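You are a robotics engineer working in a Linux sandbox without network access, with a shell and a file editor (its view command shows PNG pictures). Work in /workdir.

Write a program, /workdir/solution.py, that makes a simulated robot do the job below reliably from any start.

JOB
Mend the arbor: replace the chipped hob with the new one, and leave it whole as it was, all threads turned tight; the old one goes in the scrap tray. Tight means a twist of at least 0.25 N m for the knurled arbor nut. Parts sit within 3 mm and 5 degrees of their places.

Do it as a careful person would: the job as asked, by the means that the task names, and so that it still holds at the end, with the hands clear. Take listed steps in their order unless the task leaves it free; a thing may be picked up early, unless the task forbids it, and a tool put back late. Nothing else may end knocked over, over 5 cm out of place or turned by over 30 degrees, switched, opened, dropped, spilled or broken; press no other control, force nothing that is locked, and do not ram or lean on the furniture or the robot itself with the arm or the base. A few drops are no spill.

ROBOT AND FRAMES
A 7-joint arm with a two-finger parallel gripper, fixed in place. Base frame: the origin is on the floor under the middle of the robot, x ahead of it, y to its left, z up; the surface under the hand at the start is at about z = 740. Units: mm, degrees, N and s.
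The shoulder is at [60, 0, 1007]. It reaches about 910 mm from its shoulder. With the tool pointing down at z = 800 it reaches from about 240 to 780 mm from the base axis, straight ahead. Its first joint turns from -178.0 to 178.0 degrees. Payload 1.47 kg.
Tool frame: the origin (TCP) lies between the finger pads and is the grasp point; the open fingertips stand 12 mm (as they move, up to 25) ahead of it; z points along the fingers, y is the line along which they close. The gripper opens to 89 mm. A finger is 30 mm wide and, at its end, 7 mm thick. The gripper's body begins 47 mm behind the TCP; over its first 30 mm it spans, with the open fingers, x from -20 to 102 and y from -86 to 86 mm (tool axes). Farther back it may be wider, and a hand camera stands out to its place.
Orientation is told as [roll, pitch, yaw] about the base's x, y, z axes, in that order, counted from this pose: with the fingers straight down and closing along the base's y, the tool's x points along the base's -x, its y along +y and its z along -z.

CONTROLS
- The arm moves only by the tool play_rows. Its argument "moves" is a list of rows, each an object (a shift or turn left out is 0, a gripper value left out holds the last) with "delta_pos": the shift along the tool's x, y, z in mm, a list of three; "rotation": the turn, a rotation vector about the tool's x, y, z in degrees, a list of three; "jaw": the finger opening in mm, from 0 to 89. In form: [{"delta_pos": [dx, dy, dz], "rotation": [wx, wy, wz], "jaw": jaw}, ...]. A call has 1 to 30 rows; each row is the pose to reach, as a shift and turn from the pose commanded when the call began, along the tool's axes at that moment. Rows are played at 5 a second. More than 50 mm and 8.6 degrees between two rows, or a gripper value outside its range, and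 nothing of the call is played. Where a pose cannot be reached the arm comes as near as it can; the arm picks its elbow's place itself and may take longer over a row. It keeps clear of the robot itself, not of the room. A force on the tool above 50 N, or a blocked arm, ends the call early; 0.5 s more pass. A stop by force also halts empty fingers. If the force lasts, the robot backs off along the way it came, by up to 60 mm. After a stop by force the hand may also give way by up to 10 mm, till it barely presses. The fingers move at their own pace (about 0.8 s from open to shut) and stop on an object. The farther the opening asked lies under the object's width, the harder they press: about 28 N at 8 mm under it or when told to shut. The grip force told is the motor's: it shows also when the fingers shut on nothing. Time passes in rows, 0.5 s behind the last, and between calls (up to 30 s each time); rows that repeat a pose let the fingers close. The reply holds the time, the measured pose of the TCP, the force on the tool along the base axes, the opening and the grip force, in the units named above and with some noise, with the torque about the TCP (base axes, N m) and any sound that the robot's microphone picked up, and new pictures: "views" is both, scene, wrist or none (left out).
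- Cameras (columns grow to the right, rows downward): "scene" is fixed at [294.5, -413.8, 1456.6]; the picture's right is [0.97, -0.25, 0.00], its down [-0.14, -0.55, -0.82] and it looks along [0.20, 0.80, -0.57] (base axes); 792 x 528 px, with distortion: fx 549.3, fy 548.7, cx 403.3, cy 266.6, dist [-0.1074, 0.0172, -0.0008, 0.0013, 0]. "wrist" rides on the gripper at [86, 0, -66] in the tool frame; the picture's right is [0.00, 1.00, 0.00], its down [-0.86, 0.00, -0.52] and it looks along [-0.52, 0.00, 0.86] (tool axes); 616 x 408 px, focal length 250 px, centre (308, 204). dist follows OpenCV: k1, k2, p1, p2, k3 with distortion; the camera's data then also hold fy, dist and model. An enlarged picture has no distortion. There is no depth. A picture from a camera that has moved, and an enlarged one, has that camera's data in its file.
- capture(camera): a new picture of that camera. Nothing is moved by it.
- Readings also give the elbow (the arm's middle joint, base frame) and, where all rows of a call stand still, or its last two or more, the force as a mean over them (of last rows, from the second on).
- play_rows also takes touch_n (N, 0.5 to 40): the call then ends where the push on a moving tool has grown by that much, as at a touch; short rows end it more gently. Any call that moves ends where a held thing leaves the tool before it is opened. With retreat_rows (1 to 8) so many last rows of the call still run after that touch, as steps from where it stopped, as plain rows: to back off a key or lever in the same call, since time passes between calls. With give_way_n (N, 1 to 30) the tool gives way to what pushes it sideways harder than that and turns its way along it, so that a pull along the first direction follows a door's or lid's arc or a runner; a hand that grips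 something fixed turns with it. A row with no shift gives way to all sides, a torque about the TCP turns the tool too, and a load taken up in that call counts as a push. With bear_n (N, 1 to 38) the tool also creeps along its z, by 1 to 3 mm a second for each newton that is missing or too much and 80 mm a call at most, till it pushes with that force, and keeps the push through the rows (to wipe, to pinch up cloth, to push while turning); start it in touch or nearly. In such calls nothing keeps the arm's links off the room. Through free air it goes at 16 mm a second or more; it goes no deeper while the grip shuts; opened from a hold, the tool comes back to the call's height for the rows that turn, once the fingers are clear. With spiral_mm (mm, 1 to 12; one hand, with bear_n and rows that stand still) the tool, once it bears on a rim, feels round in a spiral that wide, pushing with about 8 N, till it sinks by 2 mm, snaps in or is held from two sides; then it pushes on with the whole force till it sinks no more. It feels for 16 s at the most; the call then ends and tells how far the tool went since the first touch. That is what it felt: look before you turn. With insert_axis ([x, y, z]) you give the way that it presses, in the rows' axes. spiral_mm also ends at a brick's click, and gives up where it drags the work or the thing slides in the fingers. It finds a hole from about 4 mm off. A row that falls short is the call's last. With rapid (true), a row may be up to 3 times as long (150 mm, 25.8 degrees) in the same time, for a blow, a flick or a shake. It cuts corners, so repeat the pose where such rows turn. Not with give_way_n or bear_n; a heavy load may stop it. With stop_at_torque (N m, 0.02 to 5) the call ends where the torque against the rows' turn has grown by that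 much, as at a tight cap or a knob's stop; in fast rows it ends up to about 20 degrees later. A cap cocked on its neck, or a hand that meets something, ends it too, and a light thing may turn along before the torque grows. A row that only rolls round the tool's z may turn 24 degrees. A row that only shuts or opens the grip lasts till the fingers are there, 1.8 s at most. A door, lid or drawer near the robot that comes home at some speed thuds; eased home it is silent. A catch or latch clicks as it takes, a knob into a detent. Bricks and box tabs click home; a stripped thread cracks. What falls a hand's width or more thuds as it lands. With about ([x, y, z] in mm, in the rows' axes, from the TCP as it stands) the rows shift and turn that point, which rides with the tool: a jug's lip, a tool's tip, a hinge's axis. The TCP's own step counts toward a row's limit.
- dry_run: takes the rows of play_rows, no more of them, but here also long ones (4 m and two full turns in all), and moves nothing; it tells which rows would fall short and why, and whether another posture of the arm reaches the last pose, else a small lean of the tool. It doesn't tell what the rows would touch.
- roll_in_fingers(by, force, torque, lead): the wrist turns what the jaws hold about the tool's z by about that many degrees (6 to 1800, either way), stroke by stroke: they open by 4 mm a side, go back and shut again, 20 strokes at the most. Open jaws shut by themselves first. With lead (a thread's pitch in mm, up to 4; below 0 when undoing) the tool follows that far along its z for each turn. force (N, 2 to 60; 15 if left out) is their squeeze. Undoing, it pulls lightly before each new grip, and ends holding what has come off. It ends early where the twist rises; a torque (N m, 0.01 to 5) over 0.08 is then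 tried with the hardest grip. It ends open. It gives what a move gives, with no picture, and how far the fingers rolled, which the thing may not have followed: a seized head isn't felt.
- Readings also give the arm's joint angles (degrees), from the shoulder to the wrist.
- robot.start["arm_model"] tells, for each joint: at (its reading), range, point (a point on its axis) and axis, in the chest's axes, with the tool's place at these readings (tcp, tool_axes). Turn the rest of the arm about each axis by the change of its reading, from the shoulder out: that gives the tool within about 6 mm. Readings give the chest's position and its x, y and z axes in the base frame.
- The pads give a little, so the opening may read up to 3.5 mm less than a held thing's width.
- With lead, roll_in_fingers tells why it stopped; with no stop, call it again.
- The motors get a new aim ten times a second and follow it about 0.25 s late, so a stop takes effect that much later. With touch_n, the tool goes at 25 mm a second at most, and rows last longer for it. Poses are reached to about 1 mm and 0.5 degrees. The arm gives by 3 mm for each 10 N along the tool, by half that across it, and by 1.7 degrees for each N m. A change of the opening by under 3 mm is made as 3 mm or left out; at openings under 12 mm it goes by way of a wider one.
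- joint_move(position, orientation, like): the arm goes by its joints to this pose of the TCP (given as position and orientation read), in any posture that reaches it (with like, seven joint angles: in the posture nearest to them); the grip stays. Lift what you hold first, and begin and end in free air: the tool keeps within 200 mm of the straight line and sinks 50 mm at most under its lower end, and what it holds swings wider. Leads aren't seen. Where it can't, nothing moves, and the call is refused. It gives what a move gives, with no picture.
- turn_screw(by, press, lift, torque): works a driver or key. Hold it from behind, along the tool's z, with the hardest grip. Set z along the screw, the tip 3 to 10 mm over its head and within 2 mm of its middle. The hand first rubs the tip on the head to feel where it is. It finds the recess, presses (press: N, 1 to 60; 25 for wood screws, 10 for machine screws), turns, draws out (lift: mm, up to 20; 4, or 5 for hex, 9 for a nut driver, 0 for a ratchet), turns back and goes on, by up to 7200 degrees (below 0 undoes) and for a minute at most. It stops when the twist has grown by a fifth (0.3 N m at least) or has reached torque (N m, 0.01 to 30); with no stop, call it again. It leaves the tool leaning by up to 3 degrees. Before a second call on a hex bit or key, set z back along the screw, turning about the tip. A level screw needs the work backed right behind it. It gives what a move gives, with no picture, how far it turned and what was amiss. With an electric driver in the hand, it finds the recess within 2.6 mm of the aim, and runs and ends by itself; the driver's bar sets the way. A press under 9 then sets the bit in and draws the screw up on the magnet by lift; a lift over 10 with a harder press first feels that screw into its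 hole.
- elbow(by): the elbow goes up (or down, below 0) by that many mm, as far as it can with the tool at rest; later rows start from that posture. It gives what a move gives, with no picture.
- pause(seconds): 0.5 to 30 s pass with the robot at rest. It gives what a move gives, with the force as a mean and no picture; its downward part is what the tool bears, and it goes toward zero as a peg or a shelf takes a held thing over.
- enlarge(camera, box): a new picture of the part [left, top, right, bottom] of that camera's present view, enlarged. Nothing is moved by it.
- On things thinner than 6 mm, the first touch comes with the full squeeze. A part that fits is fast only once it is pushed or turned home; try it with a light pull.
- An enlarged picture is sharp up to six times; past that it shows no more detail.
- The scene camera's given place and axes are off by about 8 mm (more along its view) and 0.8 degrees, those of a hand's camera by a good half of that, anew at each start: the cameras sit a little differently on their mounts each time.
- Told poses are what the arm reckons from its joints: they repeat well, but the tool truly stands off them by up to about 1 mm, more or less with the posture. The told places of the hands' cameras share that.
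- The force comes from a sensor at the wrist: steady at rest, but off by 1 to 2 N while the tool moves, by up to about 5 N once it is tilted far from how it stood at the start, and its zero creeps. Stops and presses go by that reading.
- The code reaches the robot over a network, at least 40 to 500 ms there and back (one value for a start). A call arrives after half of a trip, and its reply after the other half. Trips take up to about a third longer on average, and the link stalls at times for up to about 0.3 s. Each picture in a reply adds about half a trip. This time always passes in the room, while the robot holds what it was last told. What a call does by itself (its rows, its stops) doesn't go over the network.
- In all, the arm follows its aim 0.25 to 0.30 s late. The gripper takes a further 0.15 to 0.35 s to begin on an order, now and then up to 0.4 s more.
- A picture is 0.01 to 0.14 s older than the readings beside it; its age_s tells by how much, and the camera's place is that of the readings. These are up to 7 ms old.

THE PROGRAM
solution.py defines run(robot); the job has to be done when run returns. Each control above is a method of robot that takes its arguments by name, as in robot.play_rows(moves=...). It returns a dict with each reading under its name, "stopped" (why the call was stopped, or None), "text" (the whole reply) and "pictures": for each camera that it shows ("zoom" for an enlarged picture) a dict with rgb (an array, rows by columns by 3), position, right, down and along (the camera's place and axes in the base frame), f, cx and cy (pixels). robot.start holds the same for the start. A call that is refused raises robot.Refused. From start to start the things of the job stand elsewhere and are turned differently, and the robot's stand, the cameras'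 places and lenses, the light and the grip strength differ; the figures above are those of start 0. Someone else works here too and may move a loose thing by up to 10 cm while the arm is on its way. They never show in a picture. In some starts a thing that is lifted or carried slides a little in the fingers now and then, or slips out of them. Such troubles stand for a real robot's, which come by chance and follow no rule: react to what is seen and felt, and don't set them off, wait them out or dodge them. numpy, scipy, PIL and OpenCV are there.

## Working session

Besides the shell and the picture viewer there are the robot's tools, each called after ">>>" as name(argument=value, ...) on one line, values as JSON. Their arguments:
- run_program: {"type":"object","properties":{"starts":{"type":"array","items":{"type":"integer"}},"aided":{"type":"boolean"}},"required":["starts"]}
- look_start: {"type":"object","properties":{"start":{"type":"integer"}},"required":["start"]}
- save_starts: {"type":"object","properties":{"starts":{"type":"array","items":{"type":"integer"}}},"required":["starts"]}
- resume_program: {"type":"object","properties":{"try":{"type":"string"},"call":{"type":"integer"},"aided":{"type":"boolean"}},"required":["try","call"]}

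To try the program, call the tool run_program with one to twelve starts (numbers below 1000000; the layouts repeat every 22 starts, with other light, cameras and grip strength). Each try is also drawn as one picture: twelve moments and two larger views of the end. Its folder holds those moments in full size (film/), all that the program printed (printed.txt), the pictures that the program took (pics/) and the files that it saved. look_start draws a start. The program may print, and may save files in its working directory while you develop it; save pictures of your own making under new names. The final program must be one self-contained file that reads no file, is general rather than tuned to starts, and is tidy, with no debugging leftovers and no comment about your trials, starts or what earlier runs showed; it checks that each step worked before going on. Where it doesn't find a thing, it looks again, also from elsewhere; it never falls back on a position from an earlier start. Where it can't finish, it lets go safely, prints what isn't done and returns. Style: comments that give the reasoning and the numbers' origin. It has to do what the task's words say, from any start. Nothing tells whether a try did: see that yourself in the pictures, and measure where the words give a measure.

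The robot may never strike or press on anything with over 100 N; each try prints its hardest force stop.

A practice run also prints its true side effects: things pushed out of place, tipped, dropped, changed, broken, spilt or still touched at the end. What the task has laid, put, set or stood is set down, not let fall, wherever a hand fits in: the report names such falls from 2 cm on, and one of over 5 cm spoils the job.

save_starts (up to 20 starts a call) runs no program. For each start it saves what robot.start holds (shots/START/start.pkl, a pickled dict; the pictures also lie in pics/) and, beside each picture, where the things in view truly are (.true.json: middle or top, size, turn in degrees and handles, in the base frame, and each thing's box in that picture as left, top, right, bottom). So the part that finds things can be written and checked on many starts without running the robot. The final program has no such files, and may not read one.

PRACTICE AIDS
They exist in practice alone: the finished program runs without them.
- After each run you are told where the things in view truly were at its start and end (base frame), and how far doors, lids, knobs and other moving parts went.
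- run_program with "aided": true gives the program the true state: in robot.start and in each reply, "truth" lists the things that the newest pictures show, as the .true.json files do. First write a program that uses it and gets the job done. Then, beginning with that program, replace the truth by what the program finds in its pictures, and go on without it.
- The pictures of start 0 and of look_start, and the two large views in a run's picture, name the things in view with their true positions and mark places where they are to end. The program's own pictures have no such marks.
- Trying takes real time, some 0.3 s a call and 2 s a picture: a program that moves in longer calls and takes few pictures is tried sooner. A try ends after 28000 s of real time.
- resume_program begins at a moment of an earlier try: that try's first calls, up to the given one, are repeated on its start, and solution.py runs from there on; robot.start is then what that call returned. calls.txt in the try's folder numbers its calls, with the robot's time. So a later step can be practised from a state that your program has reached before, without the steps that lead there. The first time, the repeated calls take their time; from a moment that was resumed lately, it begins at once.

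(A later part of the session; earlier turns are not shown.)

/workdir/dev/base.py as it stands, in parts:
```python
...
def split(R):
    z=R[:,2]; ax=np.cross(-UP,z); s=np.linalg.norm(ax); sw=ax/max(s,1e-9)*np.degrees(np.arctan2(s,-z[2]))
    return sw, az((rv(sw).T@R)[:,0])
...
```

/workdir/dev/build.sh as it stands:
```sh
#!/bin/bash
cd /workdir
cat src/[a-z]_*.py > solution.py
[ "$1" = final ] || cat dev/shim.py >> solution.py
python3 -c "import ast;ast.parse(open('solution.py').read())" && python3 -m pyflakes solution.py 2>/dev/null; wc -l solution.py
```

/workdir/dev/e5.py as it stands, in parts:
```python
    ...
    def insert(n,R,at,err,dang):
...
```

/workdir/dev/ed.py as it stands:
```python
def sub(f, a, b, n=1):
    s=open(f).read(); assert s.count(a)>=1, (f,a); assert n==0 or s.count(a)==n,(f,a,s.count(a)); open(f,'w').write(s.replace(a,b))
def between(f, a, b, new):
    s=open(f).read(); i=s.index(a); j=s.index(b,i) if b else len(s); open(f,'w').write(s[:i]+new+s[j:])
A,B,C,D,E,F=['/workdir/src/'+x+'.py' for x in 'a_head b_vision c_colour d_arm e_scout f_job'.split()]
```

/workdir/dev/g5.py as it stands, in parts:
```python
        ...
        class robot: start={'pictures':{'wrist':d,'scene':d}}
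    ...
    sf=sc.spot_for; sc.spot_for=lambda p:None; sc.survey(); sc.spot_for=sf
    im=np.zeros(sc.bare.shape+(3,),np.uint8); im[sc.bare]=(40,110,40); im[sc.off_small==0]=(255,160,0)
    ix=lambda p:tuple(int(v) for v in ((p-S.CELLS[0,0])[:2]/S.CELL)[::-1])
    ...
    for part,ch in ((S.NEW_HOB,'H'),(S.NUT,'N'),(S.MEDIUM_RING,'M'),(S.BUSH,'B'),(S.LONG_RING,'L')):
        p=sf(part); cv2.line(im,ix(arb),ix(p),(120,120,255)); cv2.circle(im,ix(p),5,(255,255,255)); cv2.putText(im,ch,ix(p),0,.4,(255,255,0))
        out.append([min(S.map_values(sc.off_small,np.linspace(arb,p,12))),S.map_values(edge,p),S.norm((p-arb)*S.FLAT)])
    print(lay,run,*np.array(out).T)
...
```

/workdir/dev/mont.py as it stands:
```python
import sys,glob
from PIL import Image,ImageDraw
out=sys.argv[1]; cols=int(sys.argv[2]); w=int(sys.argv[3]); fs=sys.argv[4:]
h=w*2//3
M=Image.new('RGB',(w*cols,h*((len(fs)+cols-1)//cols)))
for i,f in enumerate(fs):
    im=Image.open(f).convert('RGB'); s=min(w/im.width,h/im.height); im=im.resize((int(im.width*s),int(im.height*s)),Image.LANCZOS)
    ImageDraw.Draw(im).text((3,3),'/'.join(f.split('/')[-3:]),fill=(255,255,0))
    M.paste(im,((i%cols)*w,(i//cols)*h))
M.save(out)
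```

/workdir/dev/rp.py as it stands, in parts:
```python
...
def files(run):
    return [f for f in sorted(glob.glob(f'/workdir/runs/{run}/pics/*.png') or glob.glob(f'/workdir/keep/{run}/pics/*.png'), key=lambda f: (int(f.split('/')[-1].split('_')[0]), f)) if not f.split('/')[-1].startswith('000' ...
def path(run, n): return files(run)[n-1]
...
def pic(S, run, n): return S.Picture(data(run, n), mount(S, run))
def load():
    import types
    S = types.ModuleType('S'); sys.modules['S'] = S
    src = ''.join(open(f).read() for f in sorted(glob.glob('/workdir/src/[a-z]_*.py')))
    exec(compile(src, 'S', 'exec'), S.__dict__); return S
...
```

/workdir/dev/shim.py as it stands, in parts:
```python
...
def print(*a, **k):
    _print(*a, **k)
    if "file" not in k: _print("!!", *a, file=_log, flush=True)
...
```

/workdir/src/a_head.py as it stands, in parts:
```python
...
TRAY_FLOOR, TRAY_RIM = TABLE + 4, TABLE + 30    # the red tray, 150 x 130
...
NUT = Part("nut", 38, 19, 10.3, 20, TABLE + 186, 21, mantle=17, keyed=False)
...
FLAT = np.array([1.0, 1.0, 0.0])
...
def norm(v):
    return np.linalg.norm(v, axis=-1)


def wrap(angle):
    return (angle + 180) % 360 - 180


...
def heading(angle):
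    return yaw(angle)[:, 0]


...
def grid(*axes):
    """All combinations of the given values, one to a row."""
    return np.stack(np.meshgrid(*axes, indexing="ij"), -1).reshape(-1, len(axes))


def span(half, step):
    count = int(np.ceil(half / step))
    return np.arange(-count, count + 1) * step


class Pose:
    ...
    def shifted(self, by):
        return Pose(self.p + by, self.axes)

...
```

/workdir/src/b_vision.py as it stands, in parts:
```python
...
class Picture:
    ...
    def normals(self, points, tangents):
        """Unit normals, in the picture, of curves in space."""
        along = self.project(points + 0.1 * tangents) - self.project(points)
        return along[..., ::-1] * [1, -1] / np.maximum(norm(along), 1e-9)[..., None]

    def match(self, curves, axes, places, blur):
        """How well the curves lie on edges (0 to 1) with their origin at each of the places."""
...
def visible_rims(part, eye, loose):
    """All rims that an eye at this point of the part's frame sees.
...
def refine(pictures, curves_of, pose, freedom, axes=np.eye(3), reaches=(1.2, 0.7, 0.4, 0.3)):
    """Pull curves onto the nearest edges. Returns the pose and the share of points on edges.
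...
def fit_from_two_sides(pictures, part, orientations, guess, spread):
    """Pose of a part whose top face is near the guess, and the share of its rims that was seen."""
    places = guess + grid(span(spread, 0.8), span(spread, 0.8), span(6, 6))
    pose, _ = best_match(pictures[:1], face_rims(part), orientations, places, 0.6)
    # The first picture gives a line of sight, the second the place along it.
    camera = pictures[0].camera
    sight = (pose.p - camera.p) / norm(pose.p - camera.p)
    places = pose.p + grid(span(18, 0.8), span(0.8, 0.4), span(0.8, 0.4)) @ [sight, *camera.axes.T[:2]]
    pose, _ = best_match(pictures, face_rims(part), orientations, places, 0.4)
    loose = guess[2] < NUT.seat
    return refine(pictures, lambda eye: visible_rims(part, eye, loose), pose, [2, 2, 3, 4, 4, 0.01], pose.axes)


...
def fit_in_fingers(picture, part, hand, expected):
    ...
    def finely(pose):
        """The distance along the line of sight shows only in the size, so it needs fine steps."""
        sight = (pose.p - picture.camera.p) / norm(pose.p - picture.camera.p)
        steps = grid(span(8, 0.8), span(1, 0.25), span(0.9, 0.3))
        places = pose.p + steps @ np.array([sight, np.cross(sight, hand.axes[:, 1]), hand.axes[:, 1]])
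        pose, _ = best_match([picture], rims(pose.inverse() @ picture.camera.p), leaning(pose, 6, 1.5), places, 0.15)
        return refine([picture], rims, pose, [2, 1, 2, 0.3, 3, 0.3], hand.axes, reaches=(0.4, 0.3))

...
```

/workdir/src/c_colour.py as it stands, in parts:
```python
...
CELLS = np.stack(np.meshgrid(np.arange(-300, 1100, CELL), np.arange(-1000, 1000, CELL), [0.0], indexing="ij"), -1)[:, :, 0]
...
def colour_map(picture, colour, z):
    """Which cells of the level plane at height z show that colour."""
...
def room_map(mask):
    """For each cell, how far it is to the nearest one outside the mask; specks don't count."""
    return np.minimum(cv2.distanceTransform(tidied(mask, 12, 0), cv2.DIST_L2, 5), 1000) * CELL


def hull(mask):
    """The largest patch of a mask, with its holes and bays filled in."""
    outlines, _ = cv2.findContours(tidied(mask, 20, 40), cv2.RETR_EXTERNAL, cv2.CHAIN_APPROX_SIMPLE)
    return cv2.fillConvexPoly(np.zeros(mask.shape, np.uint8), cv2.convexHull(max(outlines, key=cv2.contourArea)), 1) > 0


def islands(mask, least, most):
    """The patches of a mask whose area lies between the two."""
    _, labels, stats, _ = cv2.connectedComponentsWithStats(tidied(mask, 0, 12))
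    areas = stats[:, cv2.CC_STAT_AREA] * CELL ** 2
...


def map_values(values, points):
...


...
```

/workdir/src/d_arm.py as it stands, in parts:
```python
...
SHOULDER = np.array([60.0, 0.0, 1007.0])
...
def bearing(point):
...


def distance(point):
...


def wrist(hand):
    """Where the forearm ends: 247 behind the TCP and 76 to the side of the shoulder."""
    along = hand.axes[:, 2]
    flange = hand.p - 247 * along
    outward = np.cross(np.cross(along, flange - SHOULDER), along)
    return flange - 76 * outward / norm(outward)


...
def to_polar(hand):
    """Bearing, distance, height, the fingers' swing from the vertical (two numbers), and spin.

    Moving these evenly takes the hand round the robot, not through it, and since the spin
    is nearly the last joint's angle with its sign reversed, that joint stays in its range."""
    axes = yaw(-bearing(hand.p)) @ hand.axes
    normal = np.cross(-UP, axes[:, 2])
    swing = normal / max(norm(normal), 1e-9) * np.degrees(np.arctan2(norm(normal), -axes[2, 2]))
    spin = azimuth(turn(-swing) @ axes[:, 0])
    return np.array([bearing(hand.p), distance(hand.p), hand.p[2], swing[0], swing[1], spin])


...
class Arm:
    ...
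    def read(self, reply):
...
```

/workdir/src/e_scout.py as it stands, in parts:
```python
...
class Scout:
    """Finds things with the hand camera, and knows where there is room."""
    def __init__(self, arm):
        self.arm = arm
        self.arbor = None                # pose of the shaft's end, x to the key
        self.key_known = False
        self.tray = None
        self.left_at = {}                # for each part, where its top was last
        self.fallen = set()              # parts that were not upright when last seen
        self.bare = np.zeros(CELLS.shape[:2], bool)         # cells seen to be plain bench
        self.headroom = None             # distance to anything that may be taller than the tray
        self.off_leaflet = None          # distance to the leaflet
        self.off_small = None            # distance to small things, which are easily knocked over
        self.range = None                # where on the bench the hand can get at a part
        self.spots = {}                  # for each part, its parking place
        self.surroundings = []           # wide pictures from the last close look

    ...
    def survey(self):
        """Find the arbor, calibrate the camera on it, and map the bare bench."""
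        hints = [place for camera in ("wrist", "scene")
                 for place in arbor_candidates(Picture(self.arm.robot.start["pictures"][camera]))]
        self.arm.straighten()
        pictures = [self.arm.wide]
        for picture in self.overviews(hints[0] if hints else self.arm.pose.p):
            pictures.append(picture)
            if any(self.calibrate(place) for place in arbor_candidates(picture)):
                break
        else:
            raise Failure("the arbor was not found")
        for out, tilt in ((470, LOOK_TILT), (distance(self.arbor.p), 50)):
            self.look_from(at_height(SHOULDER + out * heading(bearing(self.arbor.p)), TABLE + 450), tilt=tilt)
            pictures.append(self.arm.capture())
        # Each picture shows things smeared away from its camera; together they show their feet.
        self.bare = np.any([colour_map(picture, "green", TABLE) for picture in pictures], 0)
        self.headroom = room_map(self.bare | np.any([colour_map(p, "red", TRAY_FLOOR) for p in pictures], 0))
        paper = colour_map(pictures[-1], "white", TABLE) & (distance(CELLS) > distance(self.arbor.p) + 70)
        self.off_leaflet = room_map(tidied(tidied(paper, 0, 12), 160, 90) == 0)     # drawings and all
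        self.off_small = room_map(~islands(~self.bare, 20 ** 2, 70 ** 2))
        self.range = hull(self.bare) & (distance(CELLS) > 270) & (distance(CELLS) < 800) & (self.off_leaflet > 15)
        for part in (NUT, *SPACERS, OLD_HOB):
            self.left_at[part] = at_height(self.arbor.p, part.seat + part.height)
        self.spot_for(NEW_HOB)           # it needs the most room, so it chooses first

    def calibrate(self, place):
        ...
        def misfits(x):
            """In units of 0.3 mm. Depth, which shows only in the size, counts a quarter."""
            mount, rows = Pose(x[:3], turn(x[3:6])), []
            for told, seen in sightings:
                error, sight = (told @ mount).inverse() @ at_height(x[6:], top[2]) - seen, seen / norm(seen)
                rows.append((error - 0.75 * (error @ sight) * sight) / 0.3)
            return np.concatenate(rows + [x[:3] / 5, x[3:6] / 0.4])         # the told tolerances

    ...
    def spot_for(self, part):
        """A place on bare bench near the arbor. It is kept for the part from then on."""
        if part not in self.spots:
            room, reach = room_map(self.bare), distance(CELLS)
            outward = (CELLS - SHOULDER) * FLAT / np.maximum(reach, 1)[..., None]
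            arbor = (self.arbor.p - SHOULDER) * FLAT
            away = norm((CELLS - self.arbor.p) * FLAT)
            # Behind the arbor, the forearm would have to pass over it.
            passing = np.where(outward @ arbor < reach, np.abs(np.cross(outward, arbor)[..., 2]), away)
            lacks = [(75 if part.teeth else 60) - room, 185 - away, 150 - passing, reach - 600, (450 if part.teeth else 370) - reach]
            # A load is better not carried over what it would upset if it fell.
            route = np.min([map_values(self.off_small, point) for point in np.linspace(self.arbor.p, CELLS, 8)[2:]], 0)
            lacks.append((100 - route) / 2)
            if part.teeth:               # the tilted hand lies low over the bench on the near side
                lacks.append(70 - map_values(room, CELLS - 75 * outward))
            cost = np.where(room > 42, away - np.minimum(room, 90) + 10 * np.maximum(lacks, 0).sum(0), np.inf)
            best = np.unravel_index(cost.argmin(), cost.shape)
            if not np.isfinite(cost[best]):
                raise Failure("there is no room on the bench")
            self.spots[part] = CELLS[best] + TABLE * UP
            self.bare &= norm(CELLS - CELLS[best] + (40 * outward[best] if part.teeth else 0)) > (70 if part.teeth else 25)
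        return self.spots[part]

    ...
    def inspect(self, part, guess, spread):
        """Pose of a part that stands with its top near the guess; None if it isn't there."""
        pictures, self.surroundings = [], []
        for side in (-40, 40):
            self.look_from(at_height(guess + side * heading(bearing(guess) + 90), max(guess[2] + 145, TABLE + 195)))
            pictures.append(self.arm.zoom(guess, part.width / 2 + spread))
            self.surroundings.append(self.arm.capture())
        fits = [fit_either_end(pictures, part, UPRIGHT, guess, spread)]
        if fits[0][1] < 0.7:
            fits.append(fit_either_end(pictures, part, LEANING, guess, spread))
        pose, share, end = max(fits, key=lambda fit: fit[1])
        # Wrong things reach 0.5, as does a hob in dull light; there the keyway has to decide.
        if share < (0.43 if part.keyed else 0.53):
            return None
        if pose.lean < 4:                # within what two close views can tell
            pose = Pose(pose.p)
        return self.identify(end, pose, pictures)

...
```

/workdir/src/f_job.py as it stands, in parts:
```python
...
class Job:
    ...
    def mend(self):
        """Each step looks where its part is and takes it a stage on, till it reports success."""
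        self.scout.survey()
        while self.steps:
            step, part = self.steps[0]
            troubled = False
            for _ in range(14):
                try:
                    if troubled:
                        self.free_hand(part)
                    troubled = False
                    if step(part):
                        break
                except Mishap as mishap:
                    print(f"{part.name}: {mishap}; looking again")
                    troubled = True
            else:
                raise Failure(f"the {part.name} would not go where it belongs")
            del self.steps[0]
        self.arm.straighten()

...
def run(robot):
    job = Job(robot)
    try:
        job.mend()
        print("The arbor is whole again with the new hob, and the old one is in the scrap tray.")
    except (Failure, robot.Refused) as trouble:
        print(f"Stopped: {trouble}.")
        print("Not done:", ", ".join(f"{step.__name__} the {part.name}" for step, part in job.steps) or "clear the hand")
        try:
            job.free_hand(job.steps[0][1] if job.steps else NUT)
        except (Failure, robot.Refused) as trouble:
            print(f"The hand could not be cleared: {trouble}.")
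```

```bash
cd /workdir; awk '/== refit new hob/{f=1} /== refit long ring/{f=0} f' runs/027_start105/log.txt | grep -v '^    refine\|fly<\|move<\|capture' | cut -c1-150 | head -50; python3 dev/mont.py /tmp/m.png 2 616 $(python3 dev/rp.py 027_start105:40 027_start105:42); python3 - <<'EOF'
import glob,re,numpy as np
v=[]
for f in sorted(glob.glob('/workdir/runs/0[12][0789]*/log.txt')):
    if f.split('/')[3]<'017': continue
    L=open(f).read().split('\n')
    for i,l in enumerate(L):
        if l.startswith('* inspect new hob'):
            j=i-1
            while L[j].startswith('    '): j-=1
            blk=L[j+1:i]
            if any('is_gold 1' in x for x in blk):
                v.append((max(float(x.split()[-1]) for x in blk if 'fit_from' in x),[x.split()[-1] for x in blk if 'find_notch' in x or 'fitness' in x],f.split('/')[3],L[j].split()[-1]))
v.sort(); print(len(v)); [print(x) for x in v[:12]]
EOF
```

```text
== refit new hob call 206
  .212 enlarge pic40
  .215 enlarge pic42
    fit_from_two_sides [315.6 489.  782.2] lean2.6 yaw-0.0 0.46
    fit_from_two_sides [315.6 488.8 780.1] lean13.3 yaw0.7 0.49
    find_notch [315.6 488.8 780.1] lean13.3 yaw65.6 0.22
* inspect new hob [319.3 491.2 786. ] truth ([319.0, 492.0, 763.0], 70.0, 13)
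  .218 enlarge pic44
  .221 enlarge pic46
    fit_from_two_sides [342.1 499.  784.4] lean0.7 yaw-0.0 0.22
    fit_from_two_sides [341.2 497.8 790. ] lean33.6 yaw-3.4 0.27
* inspect new hob [343.3 494.2 786. ] truth ([319.0, 492.0, 763.0], 70.0, 13)
  .228 enlarge pic49
  .231 enlarge pic51
    fit_from_two_sides [539.2 248.6 774.8] lean2.2 yaw0.0 0.35
    fit_from_two_sides [538.8 250.2 768.9] lean11.0 yaw0.4 0.33
* inspect new hob [530.8 228.7 786. ] truth ([319.0, 492.0, 763.0], 70.0, 13)
  .234 enlarge pic53
  .237 enlarge pic55
    fit_from_two_sides [535.5 243.3 773.7] lean0.6 yaw-0.0 0.35
    fit_from_two_sides [541.2 240.7 791.1] lean35.2 yaw-5.1 0.29
* inspect new hob [547.3 260.2 786. ] truth ([319.0, 492.0, 763.0], 70.0, 13)
  .244 enlarge pic58
  .247 enlarge pic60
    fit_from_two_sides [315.5 489.4 782.3] lean6.5 yaw-0.2 0.47
    fit_from_two_sides [315.3 489.3 782.8] lean12.1 yaw-0.5 0.72
    find_notch [315.3 489.3 782.8] lean12.1 yaw69.1 0.60
    fitness 0.35
    fitness 0.02
    is_gold 1.00
* inspect new hob [320. 496. 786.] p[315.3 489.3 782.8] lean 12.1 err[-0.1 -0.4  0.3] yaw-0.9 tilt 13
* grip new hob [array([  62.6,  555.9,  776.6,  -36.4,   27.3, -143.2]), array([ 39.7, 656. , 977.3,  13.1, -46.2,  15.8])] 46.9
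* grip new hob [array([ 39.7, 656. , 977.3,  13.1, -46.2,  15.8])] 10.3
* grip new hob [array([  62.4,  552.9,  777.9,   -6.1,  -10.5, -137.9]), array([ 50.7, 511.7, 775. ,   0. ,  -0. ,   0. ])] 19.5
  .249 set_jaws<reach<pick  p[261.1 461.7 843.3] F[ 0.3  0.4 -0.4] T[-0.04, 0.02, -0.01] 75.6 j[59, 8, 6, 138, -2, 14, 2] t363 
  .253 feel<reach<pick touch=3 p[316.3 490.2 778.3] F[ 0.1  0.3 -0.2] T[-0.03, 0.0, -0.01] 75.6 j[81, 27, -17, 119, 3, 23, 139] t373 
  .255 set_jaws<close_on<grasp  p[316.3 490.1 778.5] F[ 0.1  0.3 -0. ] T[-0.02, -0.11, -0.02] 53.2 j[81, 27, -17, 119, 3, 23, 139] t375 
  .258 enlarge pic62
    find_notch [315.6 489.1 854.9] lean11.9 yaw68.2 0.65
* load new hob shift [ 0.3 -0.2  0.2] turn [0.  0.  0.5] p[315.6 489.1 854.9] lean 11.9 err[ 0.1 -0.7  0.3] yaw-1.3 tilt 12
* spot new hob [384. 396. 740.]
  .268 feel<set_down<stage touch=2 p[383.5 395.5 775.6] F[-0.2  0.  -2.8] T[0.01, -0.08, 0.0] 53.2 j[75, 27, -25, 118, 18, 38, -13] t393 @ 11: touch
  .269 feel<set_down<stage touch=2 p[383.5 395.4 775.6] F[-0.5 -0.1 -2.6] T[-0.01, -0.09, -0.01] 53.2 j[75, 27, -25, 118, 18, 38, -13] t394 @ 2: touch
  .270 set_jaws<release<let_go  p[383.5 395.5 775.7] F[-0.5  0.1 -0.7] T[-0.03, -0.06, -0.01] 72.8 j[75, 27, -25, 118, 18, 38, -13] t396 
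  .271 let_go<set_down<stage  p[384.1 395.5 821.1] F[-0.4  0.3 -0.1] T[-0.02, -0.07, -0.01] 72.8 j[76, 21, -27, 117, 14, 44, -10] t397 
== refit new hob call 271
  .276 enlarge pic64
  .279 enlarge pic66
    fit_from_two_sides [383.7 395.4 779.1] lean0.4 yaw-0.0 0.85
    find_notch [383.7 395.4 779.1] lean0.0 yaw-164.3 0.73
116
(0.55, ['0.70', '0.49', '0.08'], '017_start25', 'pic79')
(0.56, ['0.50', '0.45', '0.03'], '027_start2018', 'pic64')
(0.59, ['0.40', '0.33', '0.03'], '019_start32', 'pic277')
(0.59, ['0.52', '0.02', '0.36'], '019_start32', 'pic248')
(0.6, ['0.67', '0.39', '0.14'], '018_start31', 'pic52')
(0.6, ['0.69', '0.42', '0.11'], '027_start2018', 'pic58')
(0.61, ['0.59', '0.45', '0.08'], '017_start24', 'pic61')
(0.61, ['0.61', '0.48', '0.10'], '020_start104', 'pic49')
(0.61, ['0.68', '0.49', '0.07'], '018_start31', 'pic58')
(0.62, ['0.64', '0.55', '0.06'], '017_start25', 'pic89')
(0.65, ['0.45', '0.37', '0.07'], '018_start28', 'pic55')
(0.65, ['0.54', '0.47', '0.08'], '020_start103', 'pic54')
```

View /tmp/m.png

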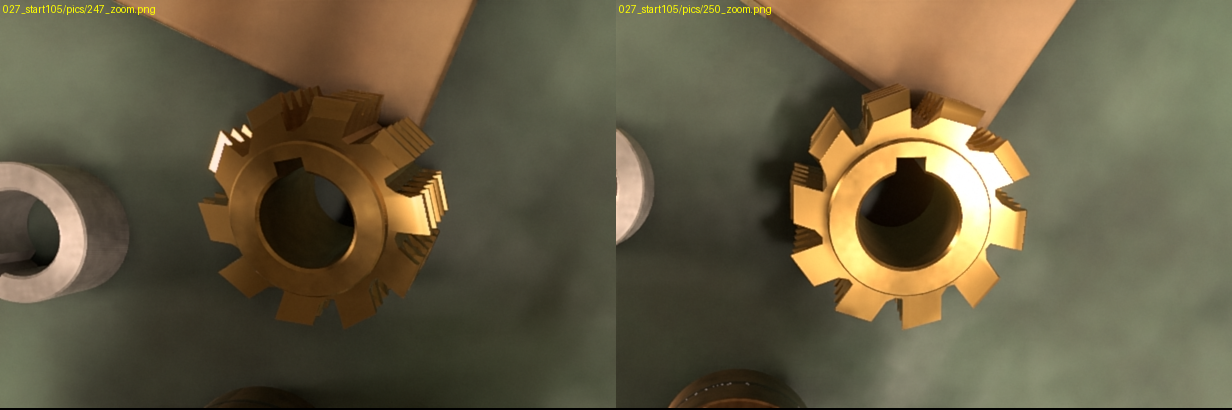

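```bash
cd /workdir/dev; python3 - <<'EOF'
from ed import *
sub(B,'''    loose = guess[2] < NUT.seat
    return refine(pictures, lambda eye: visible_rims(part, eye, loose), pose, [2, 2, 3, 4, 4, 0.01], pose.axes)
''','''    # A chamfer's one edge, taken for its other, puts the face about 2 too high or too low.
    fits = [refine(pictures, lambda eye: visible_rims(part, eye, loose=guess[2] < NUT.seat), pose.shifted(depth * midway),
                   [2, 2, 3, 4, 4, 0.01], pose.axes) for depth in (0, -2, 2)]
    return max(fits, key=lambda fit: fit[1])
''')
sub(B,'''    sight = (pose.p - camera.p) / norm(pose.p - camera.p)
    places = pose.p + grid(span(18''','''    sight, midway = unit(pose.p - camera.p), unit(sum(pose.p - picture.camera.p for picture in pictures))
    places = pose.p + grid(span(18''')
sub(B,'''        sight = (pose.p - picture.camera.p) / norm(pose.p - picture.camera.p)
''','''        sight = unit(pose.p - picture.camera.p)
''')
sub(A,'''def wrap(angle):''','''def unit(v):
    return v / np.maximum(norm(v), 1e-9)[..., None]


def wrap(angle):''')
sub(B,'''        return along[..., ::-1] * [1, -1] / np.maximum(norm(along), 1e-9)[..., None]
''','''        return unit(along)[..., ::-1] * [1, -1]
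''')
sub(D,'''76 * outward / norm(outward)''','''76 * unit(outward)''')
sub(D,'''normal / max(norm(normal), 1e-9) * np''','''unit(normal) * np''')
sub(E,'''- seen, seen / norm(seen)''','''- seen, unit(seen)''')
sub(E,'''(CELLS - SHOULDER) * FLAT / np.maximum(reach, 1)[..., None]''','''unit((CELLS - SHOULDER) * FLAT)''')
EOF
cat > g6.py <<'EOF'
import sys,glob,re,os,pickle; sys.path.insert(0,'/workdir/dev')
os.environ['OMP_NUM_THREADS']='1'; os.environ['OPENBLAS_NUM_THREADS']='1'
import rp, numpy as np, cv2
cv2.setNumThreads(1)
S=rp.load(); np.set_printoptions(precision=1,suppress=True)
P={p.name:p for p in (S.NUT,*S.SPACERS,S.OLD_HOB,S.NEW_HOB)}
jobs=[]
for f in sorted(glob.glob('/workdir/runs/0[12][789]*/log.txt')):
    run=f.split('/')[3]
    if run<'017' or not rp.files(run): continue
    L=open(f).read().split('\n')
    for i,l in enumerate(L):
        m=re.match(r'\* inspect (.*?) \[([^\]]*)\] (.*)',l)
        if not m: continue
        j=i-1
        while L[j].startswith('    '): j-=1
        K=int(L[j].split('pic')[-1]); old=max(float(x.split()[-1]) for x in L[j+1:i] if 'fit_from' in x)
        jobs.append((run,K,m[1],np.array(m[2].split(),float),m[3],old))
def do(job):
    run,K,name,g,rest,old=job
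    ps=[rp.pic(S,run,k) for k in range(K-3,K+1)]
    class A:
        def zoom(s,*a): return ps.pop(0)
        capture=zoom
    sc=S.Scout(A()); sc.look_from=lambda *a,**k:None
    sh=[]; f=S.fit_from_two_sides
    def w(*a): r=f(*a); sh.append(r[1]); return r
    S.fit_from_two_sides=w
    r=sc.inspect(P[name],g,18 if g[2]<900 else 12); S.fit_from_two_sides=f
    return job,max(sh),None if r is None else r.p
if __name__=='__main__':
    from multiprocessing import Pool
    rng=np.random.default_rng(0)
    jobs=[j for j in jobs if j[2]=='new hob' or (j[5]<.72 if j[4].startswith('p[') else j[5]>.33)]
    print(len(jobs),flush=True)
    with Pool(2) as p: R=p.map(do,jobs,4)
    pickle.dump(R,open('/tmp/g6.pkl','wb'))
    pos=[(j[5],s) for j,s,r in R if j[4].startswith('p[')]; neg=[(j[5],s) for j,s,r in R if not j[4].startswith('p[')]
    print('pos',len(pos),np.percentile(pos,[0,5,25,50],axis=0).T*100); print('neg',len(neg),np.percentile(neg,[50,75,90],axis=0).T*100)
    for j,s,r in R:
        was=j[4].startswith('p[')
        if was!=(r is not None) or (was and S.norm(np.array(j[4][2:j[4].index(']')].split(),float)-r)>1): print(j[:4],j[4][:90],j[5],'->',round(s,2),r)
EOF
timeout 570 python3 g6.py
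```

```text
356
pos 179 [[53.  59.  66.  69. ]
 [54.5 59.7 66.  70.6]]
neg 177 [[41.  44.  48. ]
 [42.2 45.3 48.3]]
('017_start25', 145, 'nut', array([478.7, 271.9, 946. ])) p[478.9 272.4 945.7] lean 0.0 err[-0.1 -0.6 -0.3] yaw-69.4 tilt 0 0.69 -> 0.69 [478.7 271.8 944.7]
('027_start105', 43, 'new hob', array([319.3, 491.2, 786. ])) truth ([319.0, 492.0, 763.0], 70.0, 13) 0.49 -> 0.54 [315.4 488.9 782.9]
```

```bash
cd /workdir/dev; python3 - <<'EOF'
from ed import *
sub(E,'''        self.off_small = None            # distance to small things, which are easily knocked over
''','''        self.off_hazards = None          # distance to the bench's edge and to small, light things
''')
sub(E,'''        self.off_small = room_map(~islands(~self.bare, 20 ** 2, 70 ** 2))
        self.range = hull(self.bare) & ''','''        bench = hull(self.bare)
        self.off_hazards = room_map(bench & ~islands(~self.bare, 20 ** 2, 70 ** 2))
        self.range = bench & ''')
sub(E,'''            # A load is better not carried over what it would upset if it fell.
            route = np.min([map_values(self.off_small, point) for point in np.linspace(self.arbor.p, CELLS, 8)[2:]], 0)
            lacks.append((100 - route) / 2)
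''','''            # A load is better not carried where it would upset something or be lost if it fell.
            route = np.linspace(self.arbor.p, CELLS, 8)[2:]
            lacks.append((110 - map_values(self.off_hazards, route).min(0)) / 2)
''')
sub(E,'''        # Wrong things reach 0.5, as does a hob in dull light; there the keyway has to decide.
''','''        # The bore is half of the rims and alike in all parts. A hob in dull light shows little
        # more than that, so there the keyway and the teeth have to decide.
''')
sub(F,'''                except Mishap as mishap:''','''                except (Mishap, self.arm.robot.Refused) as mishap:''')
sub(F,'''    except (Failure, robot.Refused) as trouble:
        print(f"Stopped''','''    except Exception as trouble:         # whatever it is, no part may be left hanging in the fingers
        print(f"Stopped''')
EOF
sed -i 's/off_small/off_hazards/g; s/im\[sc.off_hazards==0\]=(255,160,0)/im[(sc.off_hazards==0)\&S.hull(sc.bare)]=(255,160,0)/' g5.py; python3 g5.py | awk '{print}' | cut -c1-120
python3 - <<'EOF'
import pickle,glob,numpy as np
v=np.array([pickle.load(open(f,'rb'))['chest position'] for f in glob.glob('/workdir/shots/*/start.pkl')]); print(v.min(0),v.max(0))
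EOF
cd ..; K=$(grep -A1 'slid bush 941' runs/027_start2081/log.txt | grep -o 'pic[0-9]*' | cut -c4-); python3 dev/mont.py /tmp/m.png 3 520 $(python3 dev/rp.py 027_start2081:$((K-2)) 027_start2081:$((K-1)) 027_start2081:$K)
```

```text
0 027_start2068 [182. 208. 132. 224. 109.] [263. 208. 132. 306. 274.] [185. 282. 329. 185. 347.]
1 027_start2091 [110. 195. 203. 202. 204.] [248. 208. 203. 276. 204.] [170. 251. 320. 180. 386.]
2 019_start46 [ 76. 118.  75.  52. 101.] [266. 145. 113. 347. 123.] [189. 498. 344. 183. 536.]
3 027_start2005 [128. 104.  57.  61.  33.] [128. 376. 160. 324. 180.] [185. 189. 184. 180. 285.]
4 027_start2094 [145. 185. 191. 190. 195.] [248. 188. 191. 284. 200.] [185. 287. 342. 183. 402.]
5 017_start27 [143. 113. 143. 128. 143.] [172. 119. 212. 128. 208.] [186. 185. 253. 315. 335.]
6 027_start2074 [189. 102. 110. 171. 101.] [248. 149. 110. 171. 278.] [185. 254. 339. 384. 361.]
7 018_start29 [142.  96. 142. 115. 142.] [182. 143. 202. 115. 194.] [186. 183. 267. 312. 350.]
8 018_start30 [156. 193. 120. 180. 111.] [220. 208. 120. 180. 300.] [185. 245. 311. 319. 343.]
9 018_start31 [130. 130.  84. 110. 125.] [162. 193. 134. 110. 125.] [186. 260. 185. 304. 377.]
10 019_start32 [162. 114. 162. 112. 162.] [171. 143. 192. 112. 189.] [186. 186. 247. 316. 323.]
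11 018_start33 [169. 189. 111. 186.  90.] [202. 196. 111. 186. 131.] [186. 252. 318. 321. 263.]
12 027_start2102 [158. 162. 116. 162. 100.] [168. 200. 116. 168. 345.] [185. 218. 285. 301. 391.]
13 027_start2081 [169. 169. 169. 131.  88.] [196. 216. 218. 131. 296.] [335. 184. 409. 452. 357.]
14 020_start102 [143. 106. 148.  87. 112.] [143. 106. 168.  87. 112.] [188. 185. 257. 184. 337.]
15 020_start103 [135. 110. 126. 135.  85.] [160. 117. 126. 202.  99.] [292. 186. 187. 358. 247.]
16 027_start2018 [157. 198. 184.  93. 169.] [245. 198. 184. 117. 169.] [185. 287. 354. 307. 427.]
17 027_start105 [161. 129.  95. 174.  75.] [208. 129. 105. 175. 190.] [185. 316. 267. 340. 186.]
18 027_start2086 [185. 192. 108. 172. 110.] [209. 192. 108. 172. 368.] [185. 261. 314. 335. 369.]
19 027_start2043 [159. 216. 152. 102. 140.] [266. 316. 152. 284. 140.] [185. 186. 326. 336. 380.]
20 020_start108 [149. 205. 198. 134. 145.] [245. 302. 222. 134. 145.] [185. 187. 270. 330. 370.]
21 020_start109 [153.  96. 153. 110. 153.] [162. 146. 179. 110. 164.] [188. 186. 257. 331. 360.]
[-3.0000e-01 -3.0000e-01  1.0067e+03] [3.0000e-01 3.0000e-01 1.0072e+03]
```

View /tmp/g1.png

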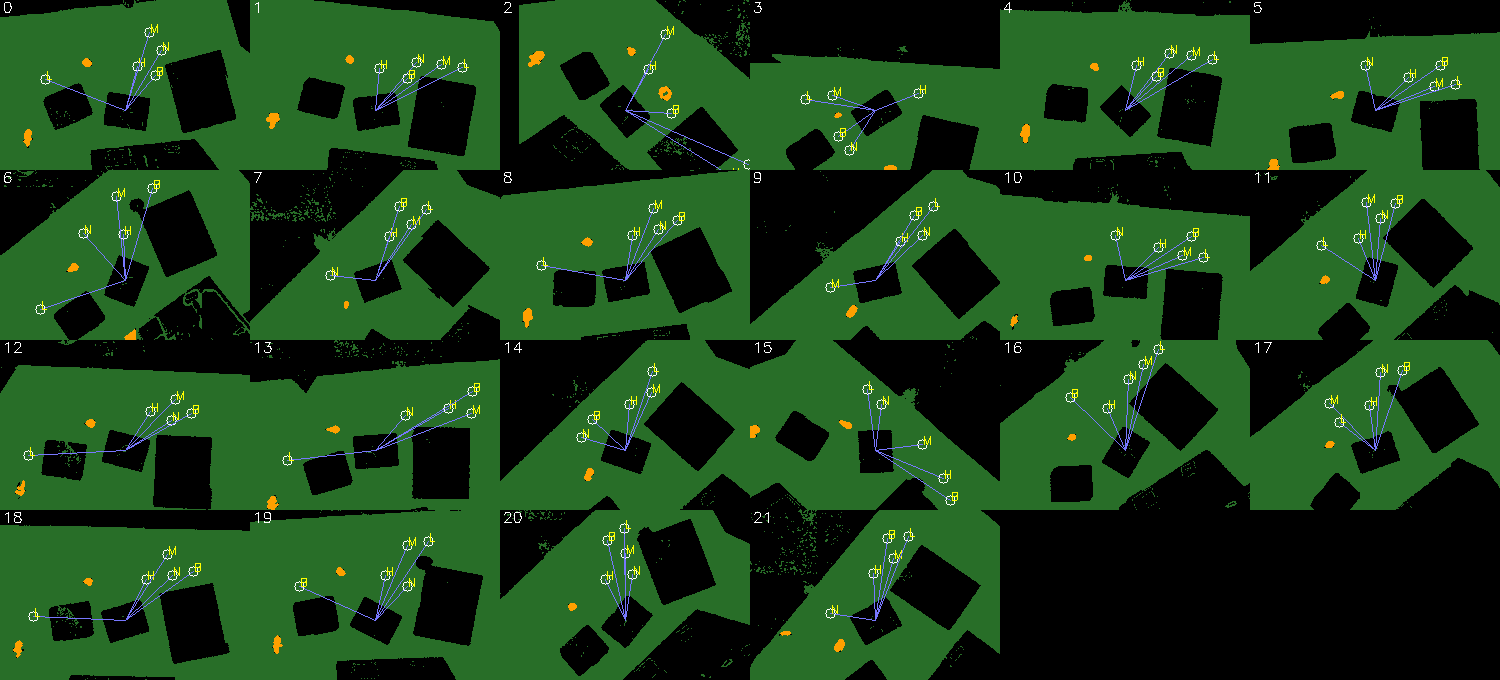

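View /tmp/m.png

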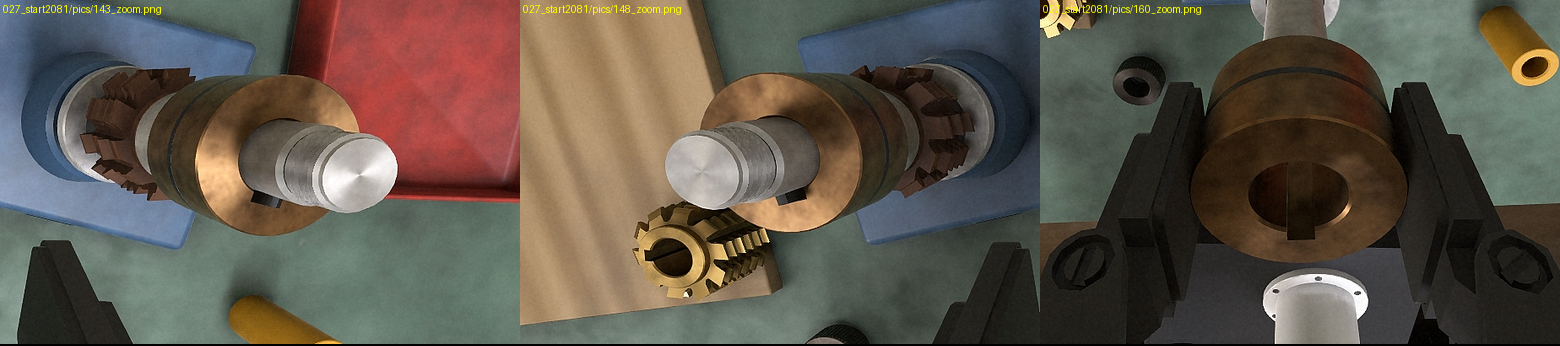

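```bash
cd /workdir/dev; python3 - <<'EOF'
from ed import *
between(E,'''            lacks = [(75 if part.teeth else 60) - room''','''            cost = np.where(room > 42''','''            # A load is better not carried where it would upset something or be lost if it fell.
            route = SHOULDER + unit(np.linspace(unit(arbor), outward, 8)) * np.linspace(norm(arbor), reach, 8)[..., None]
            lacks = [185 - away, 150 - passing, (110 - map_values(self.off_hazards, route[2:]).min(0)) / 2]
            if part.teeth:               # the tilted hand lies low over the bench on the near side
                lacks += [75 - room, 70 - map_values(room, CELLS - 75 * outward), 450 - reach, reach - 600]
            else:
                lacks += [60 - room, 370 - reach, reach - 640]
''')
EOF
python3 - <<'EOF'
s=open('/workdir/dev/g5.py').read()
s=s.replace("p=sf(part); cv2.line(im,ix(arb),ix(p),(120,120,255));","p=sf(part); rt=np.array([S.SHOULDER+d*S.heading(b) for b,d in np.linspace([S.bearing(arb),S.distance(arb)],[S.bearing(p),S.distance(p)],14)]); cv2.polylines(im,[np.array([ix(q) for q in rt])],False,(120,120,255));").replace("np.linspace(arb,p,12)","rt")
open('/workdir/dev/g5.py','w').write(s)
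EOF
python3 g5.py | cut -d']' -f1
```

```text
0 027_start2068 [186. 208. 109. 132. 228.
1 027_start2091 [108. 205. 203. 106. 207.
2 019_start46 [ 81.  65. 109.  72. 143.
3 027_start2005 [128. 120. 112. 138.  46.
4 027_start2094 [146. 188. 191. 107. 194.
5 017_start27 [143. 112. 143. 128. 143.
6 027_start2074 [193. 101. 108. 110. 145.
7 018_start29 [142. 142.  82. 115. 142.
8 018_start30 [160. 199. 120. 108. 180.
9 018_start31 [130. 130. 110.  72. 130.
10 019_start32 [162. 111. 162. 112. 162.
11 018_start33 [174. 189. 111. 186. 105.
12 027_start2102 [161. 162. 162. 116. 162.
13 027_start2081 [169. 169. 110. 112. 169.
14 020_start102 [143. 101. 148.  87. 112.
15 020_start103 [135. 126. 107. 135. 123.
16 027_start2018 [157. 198. 184. 102. 169.
17 027_start105 [166. 129. 102. 174.  95.
18 027_start2086 [195. 196. 192. 196. 108.
19 027_start2043 [162. 222. 109. 152. 157.
20 020_start108 [149. 210. 210. 108. 134.
21 020_start109 [153. 153.  88. 110. 153.
```

View /tmp/g1.png

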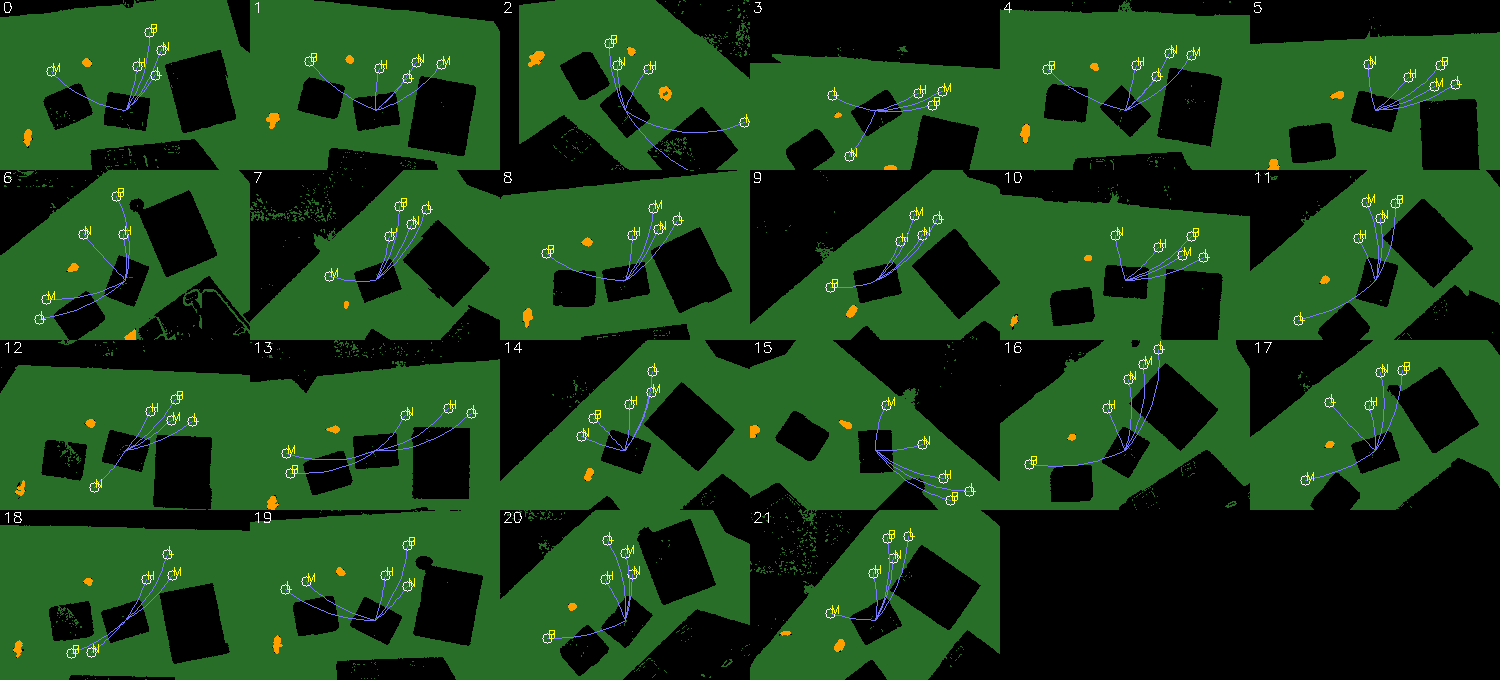

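```bash
cd /workdir/dev; python3 - <<'EOF'
from ed import *
sub(E,'''            lacks = [185 - away, 150 - passing, (110 - map_values(self.off_hazards, route[2:]).min(0)) / 2]
''','''            lacks = [185 - away, 150 - passing, 170 - self.off_leaflet, 55 - map_values(self.off_hazards, route[2:]).min(0) / 2]
''')
sub(E,'''        self.headroom = room_map(self.bare | np.any([colour_map(p, "red", TRAY_FLOOR) for p in pictures], 0))
''','''        red = np.any([colour_map(picture, "red", TRAY_FLOOR) for picture in pictures], 0)
        self.headroom = room_map(self.bare | red)
''')
sub(E,'''        self.off_hazards = room_map(bench & ~islands(~self.bare, 20 ** 2, 70 ** 2))
''','''        self.off_hazards = room_map(bench & ~islands(~self.bare, 20 ** 2, 70 ** 2) & (room_map(red) < 40))
''')
sub(E,'''# distance to the bench's edge and to small, light things''','''# distance to the bench's edge, small things and the tray's middle''')
EOF
python3 g5.py | cut -d']' -f1 | paste - - 
```

```text
0 027_start2068 [186. 208. 132. 208. 192.	1 027_start2091 [108. 189. 189. 189. 189.
2 019_start46 [ 81.  65. 109.  68. 143.	3 027_start2005 [128. 104. 112. 138.  46.
4 027_start2094 [146. 188. 191. 192. 192.	5 017_start27 [143. 112. 143. 128. 143.
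6 027_start2074 [187. 101. 110. 171. 107.	7 018_start29 [142. 142.  82. 115. 142.
8 018_start30 [160. 160. 120. 160. 156.	9 018_start31 [130. 130. 110.  72. 130.
10 019_start32 [162. 111. 162. 112. 162.	11 018_start33 [174. 182. 111. 182.  70.
12 027_start2102 [161. 162. 116. 162. 116.	13 027_start2081 [166. 166. 166. 166. 131.
14 020_start102 [143. 101. 148.  87. 112.	15 020_start103 [135. 126. 107. 135. 123.
16 027_start2018 [157. 198. 184. 169. 195.	17 027_start105 [166. 129. 174.  95.  74.
18 027_start2086 [170. 170. 108. 170. 160.	19 027_start2043 [162. 196. 152. 140. 188.
20 020_start108 [149. 166. 166. 134. 145.	21 020_start109 [153. 153.  88. 110. 153.
```

View /tmp/g1.png

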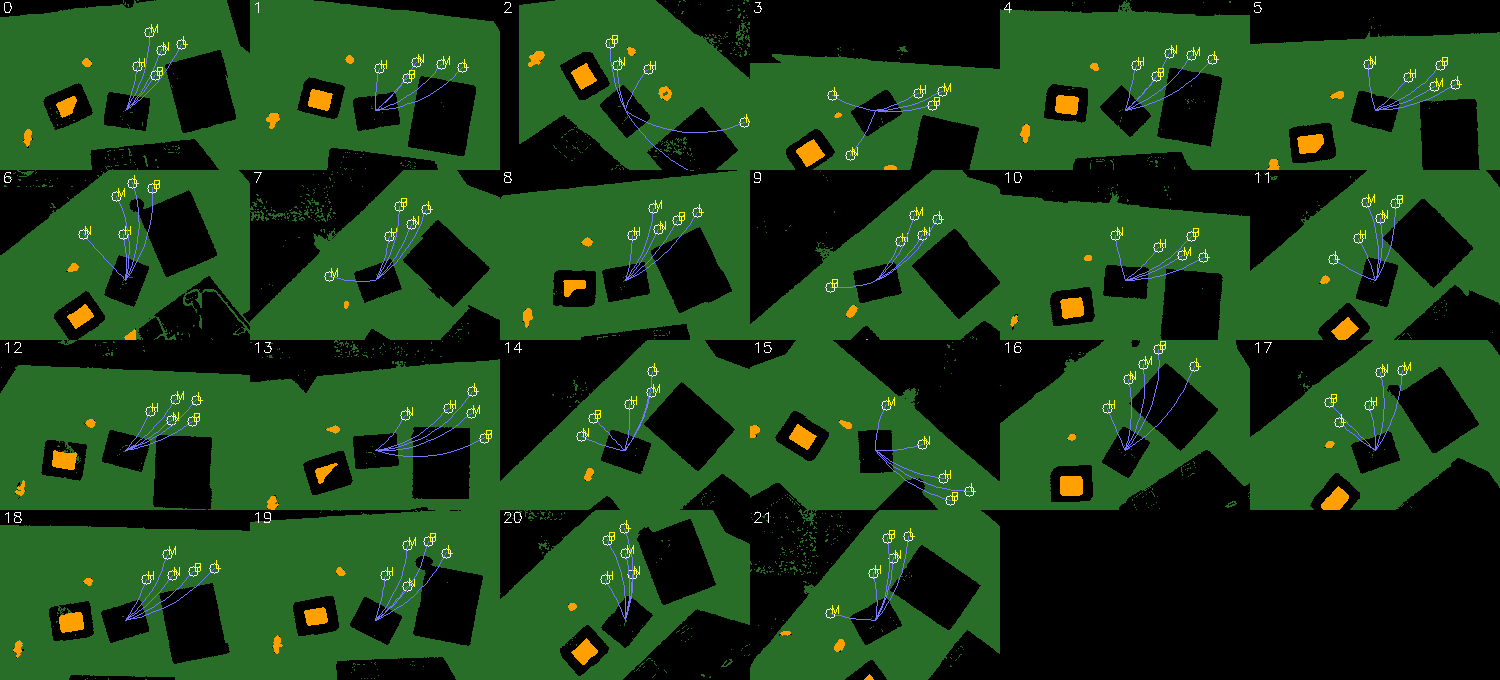

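```bash
cd /workdir; dev/build.sh; rm -rf src_027; cp -r src src_027
```

```text
1735 solution.py
```

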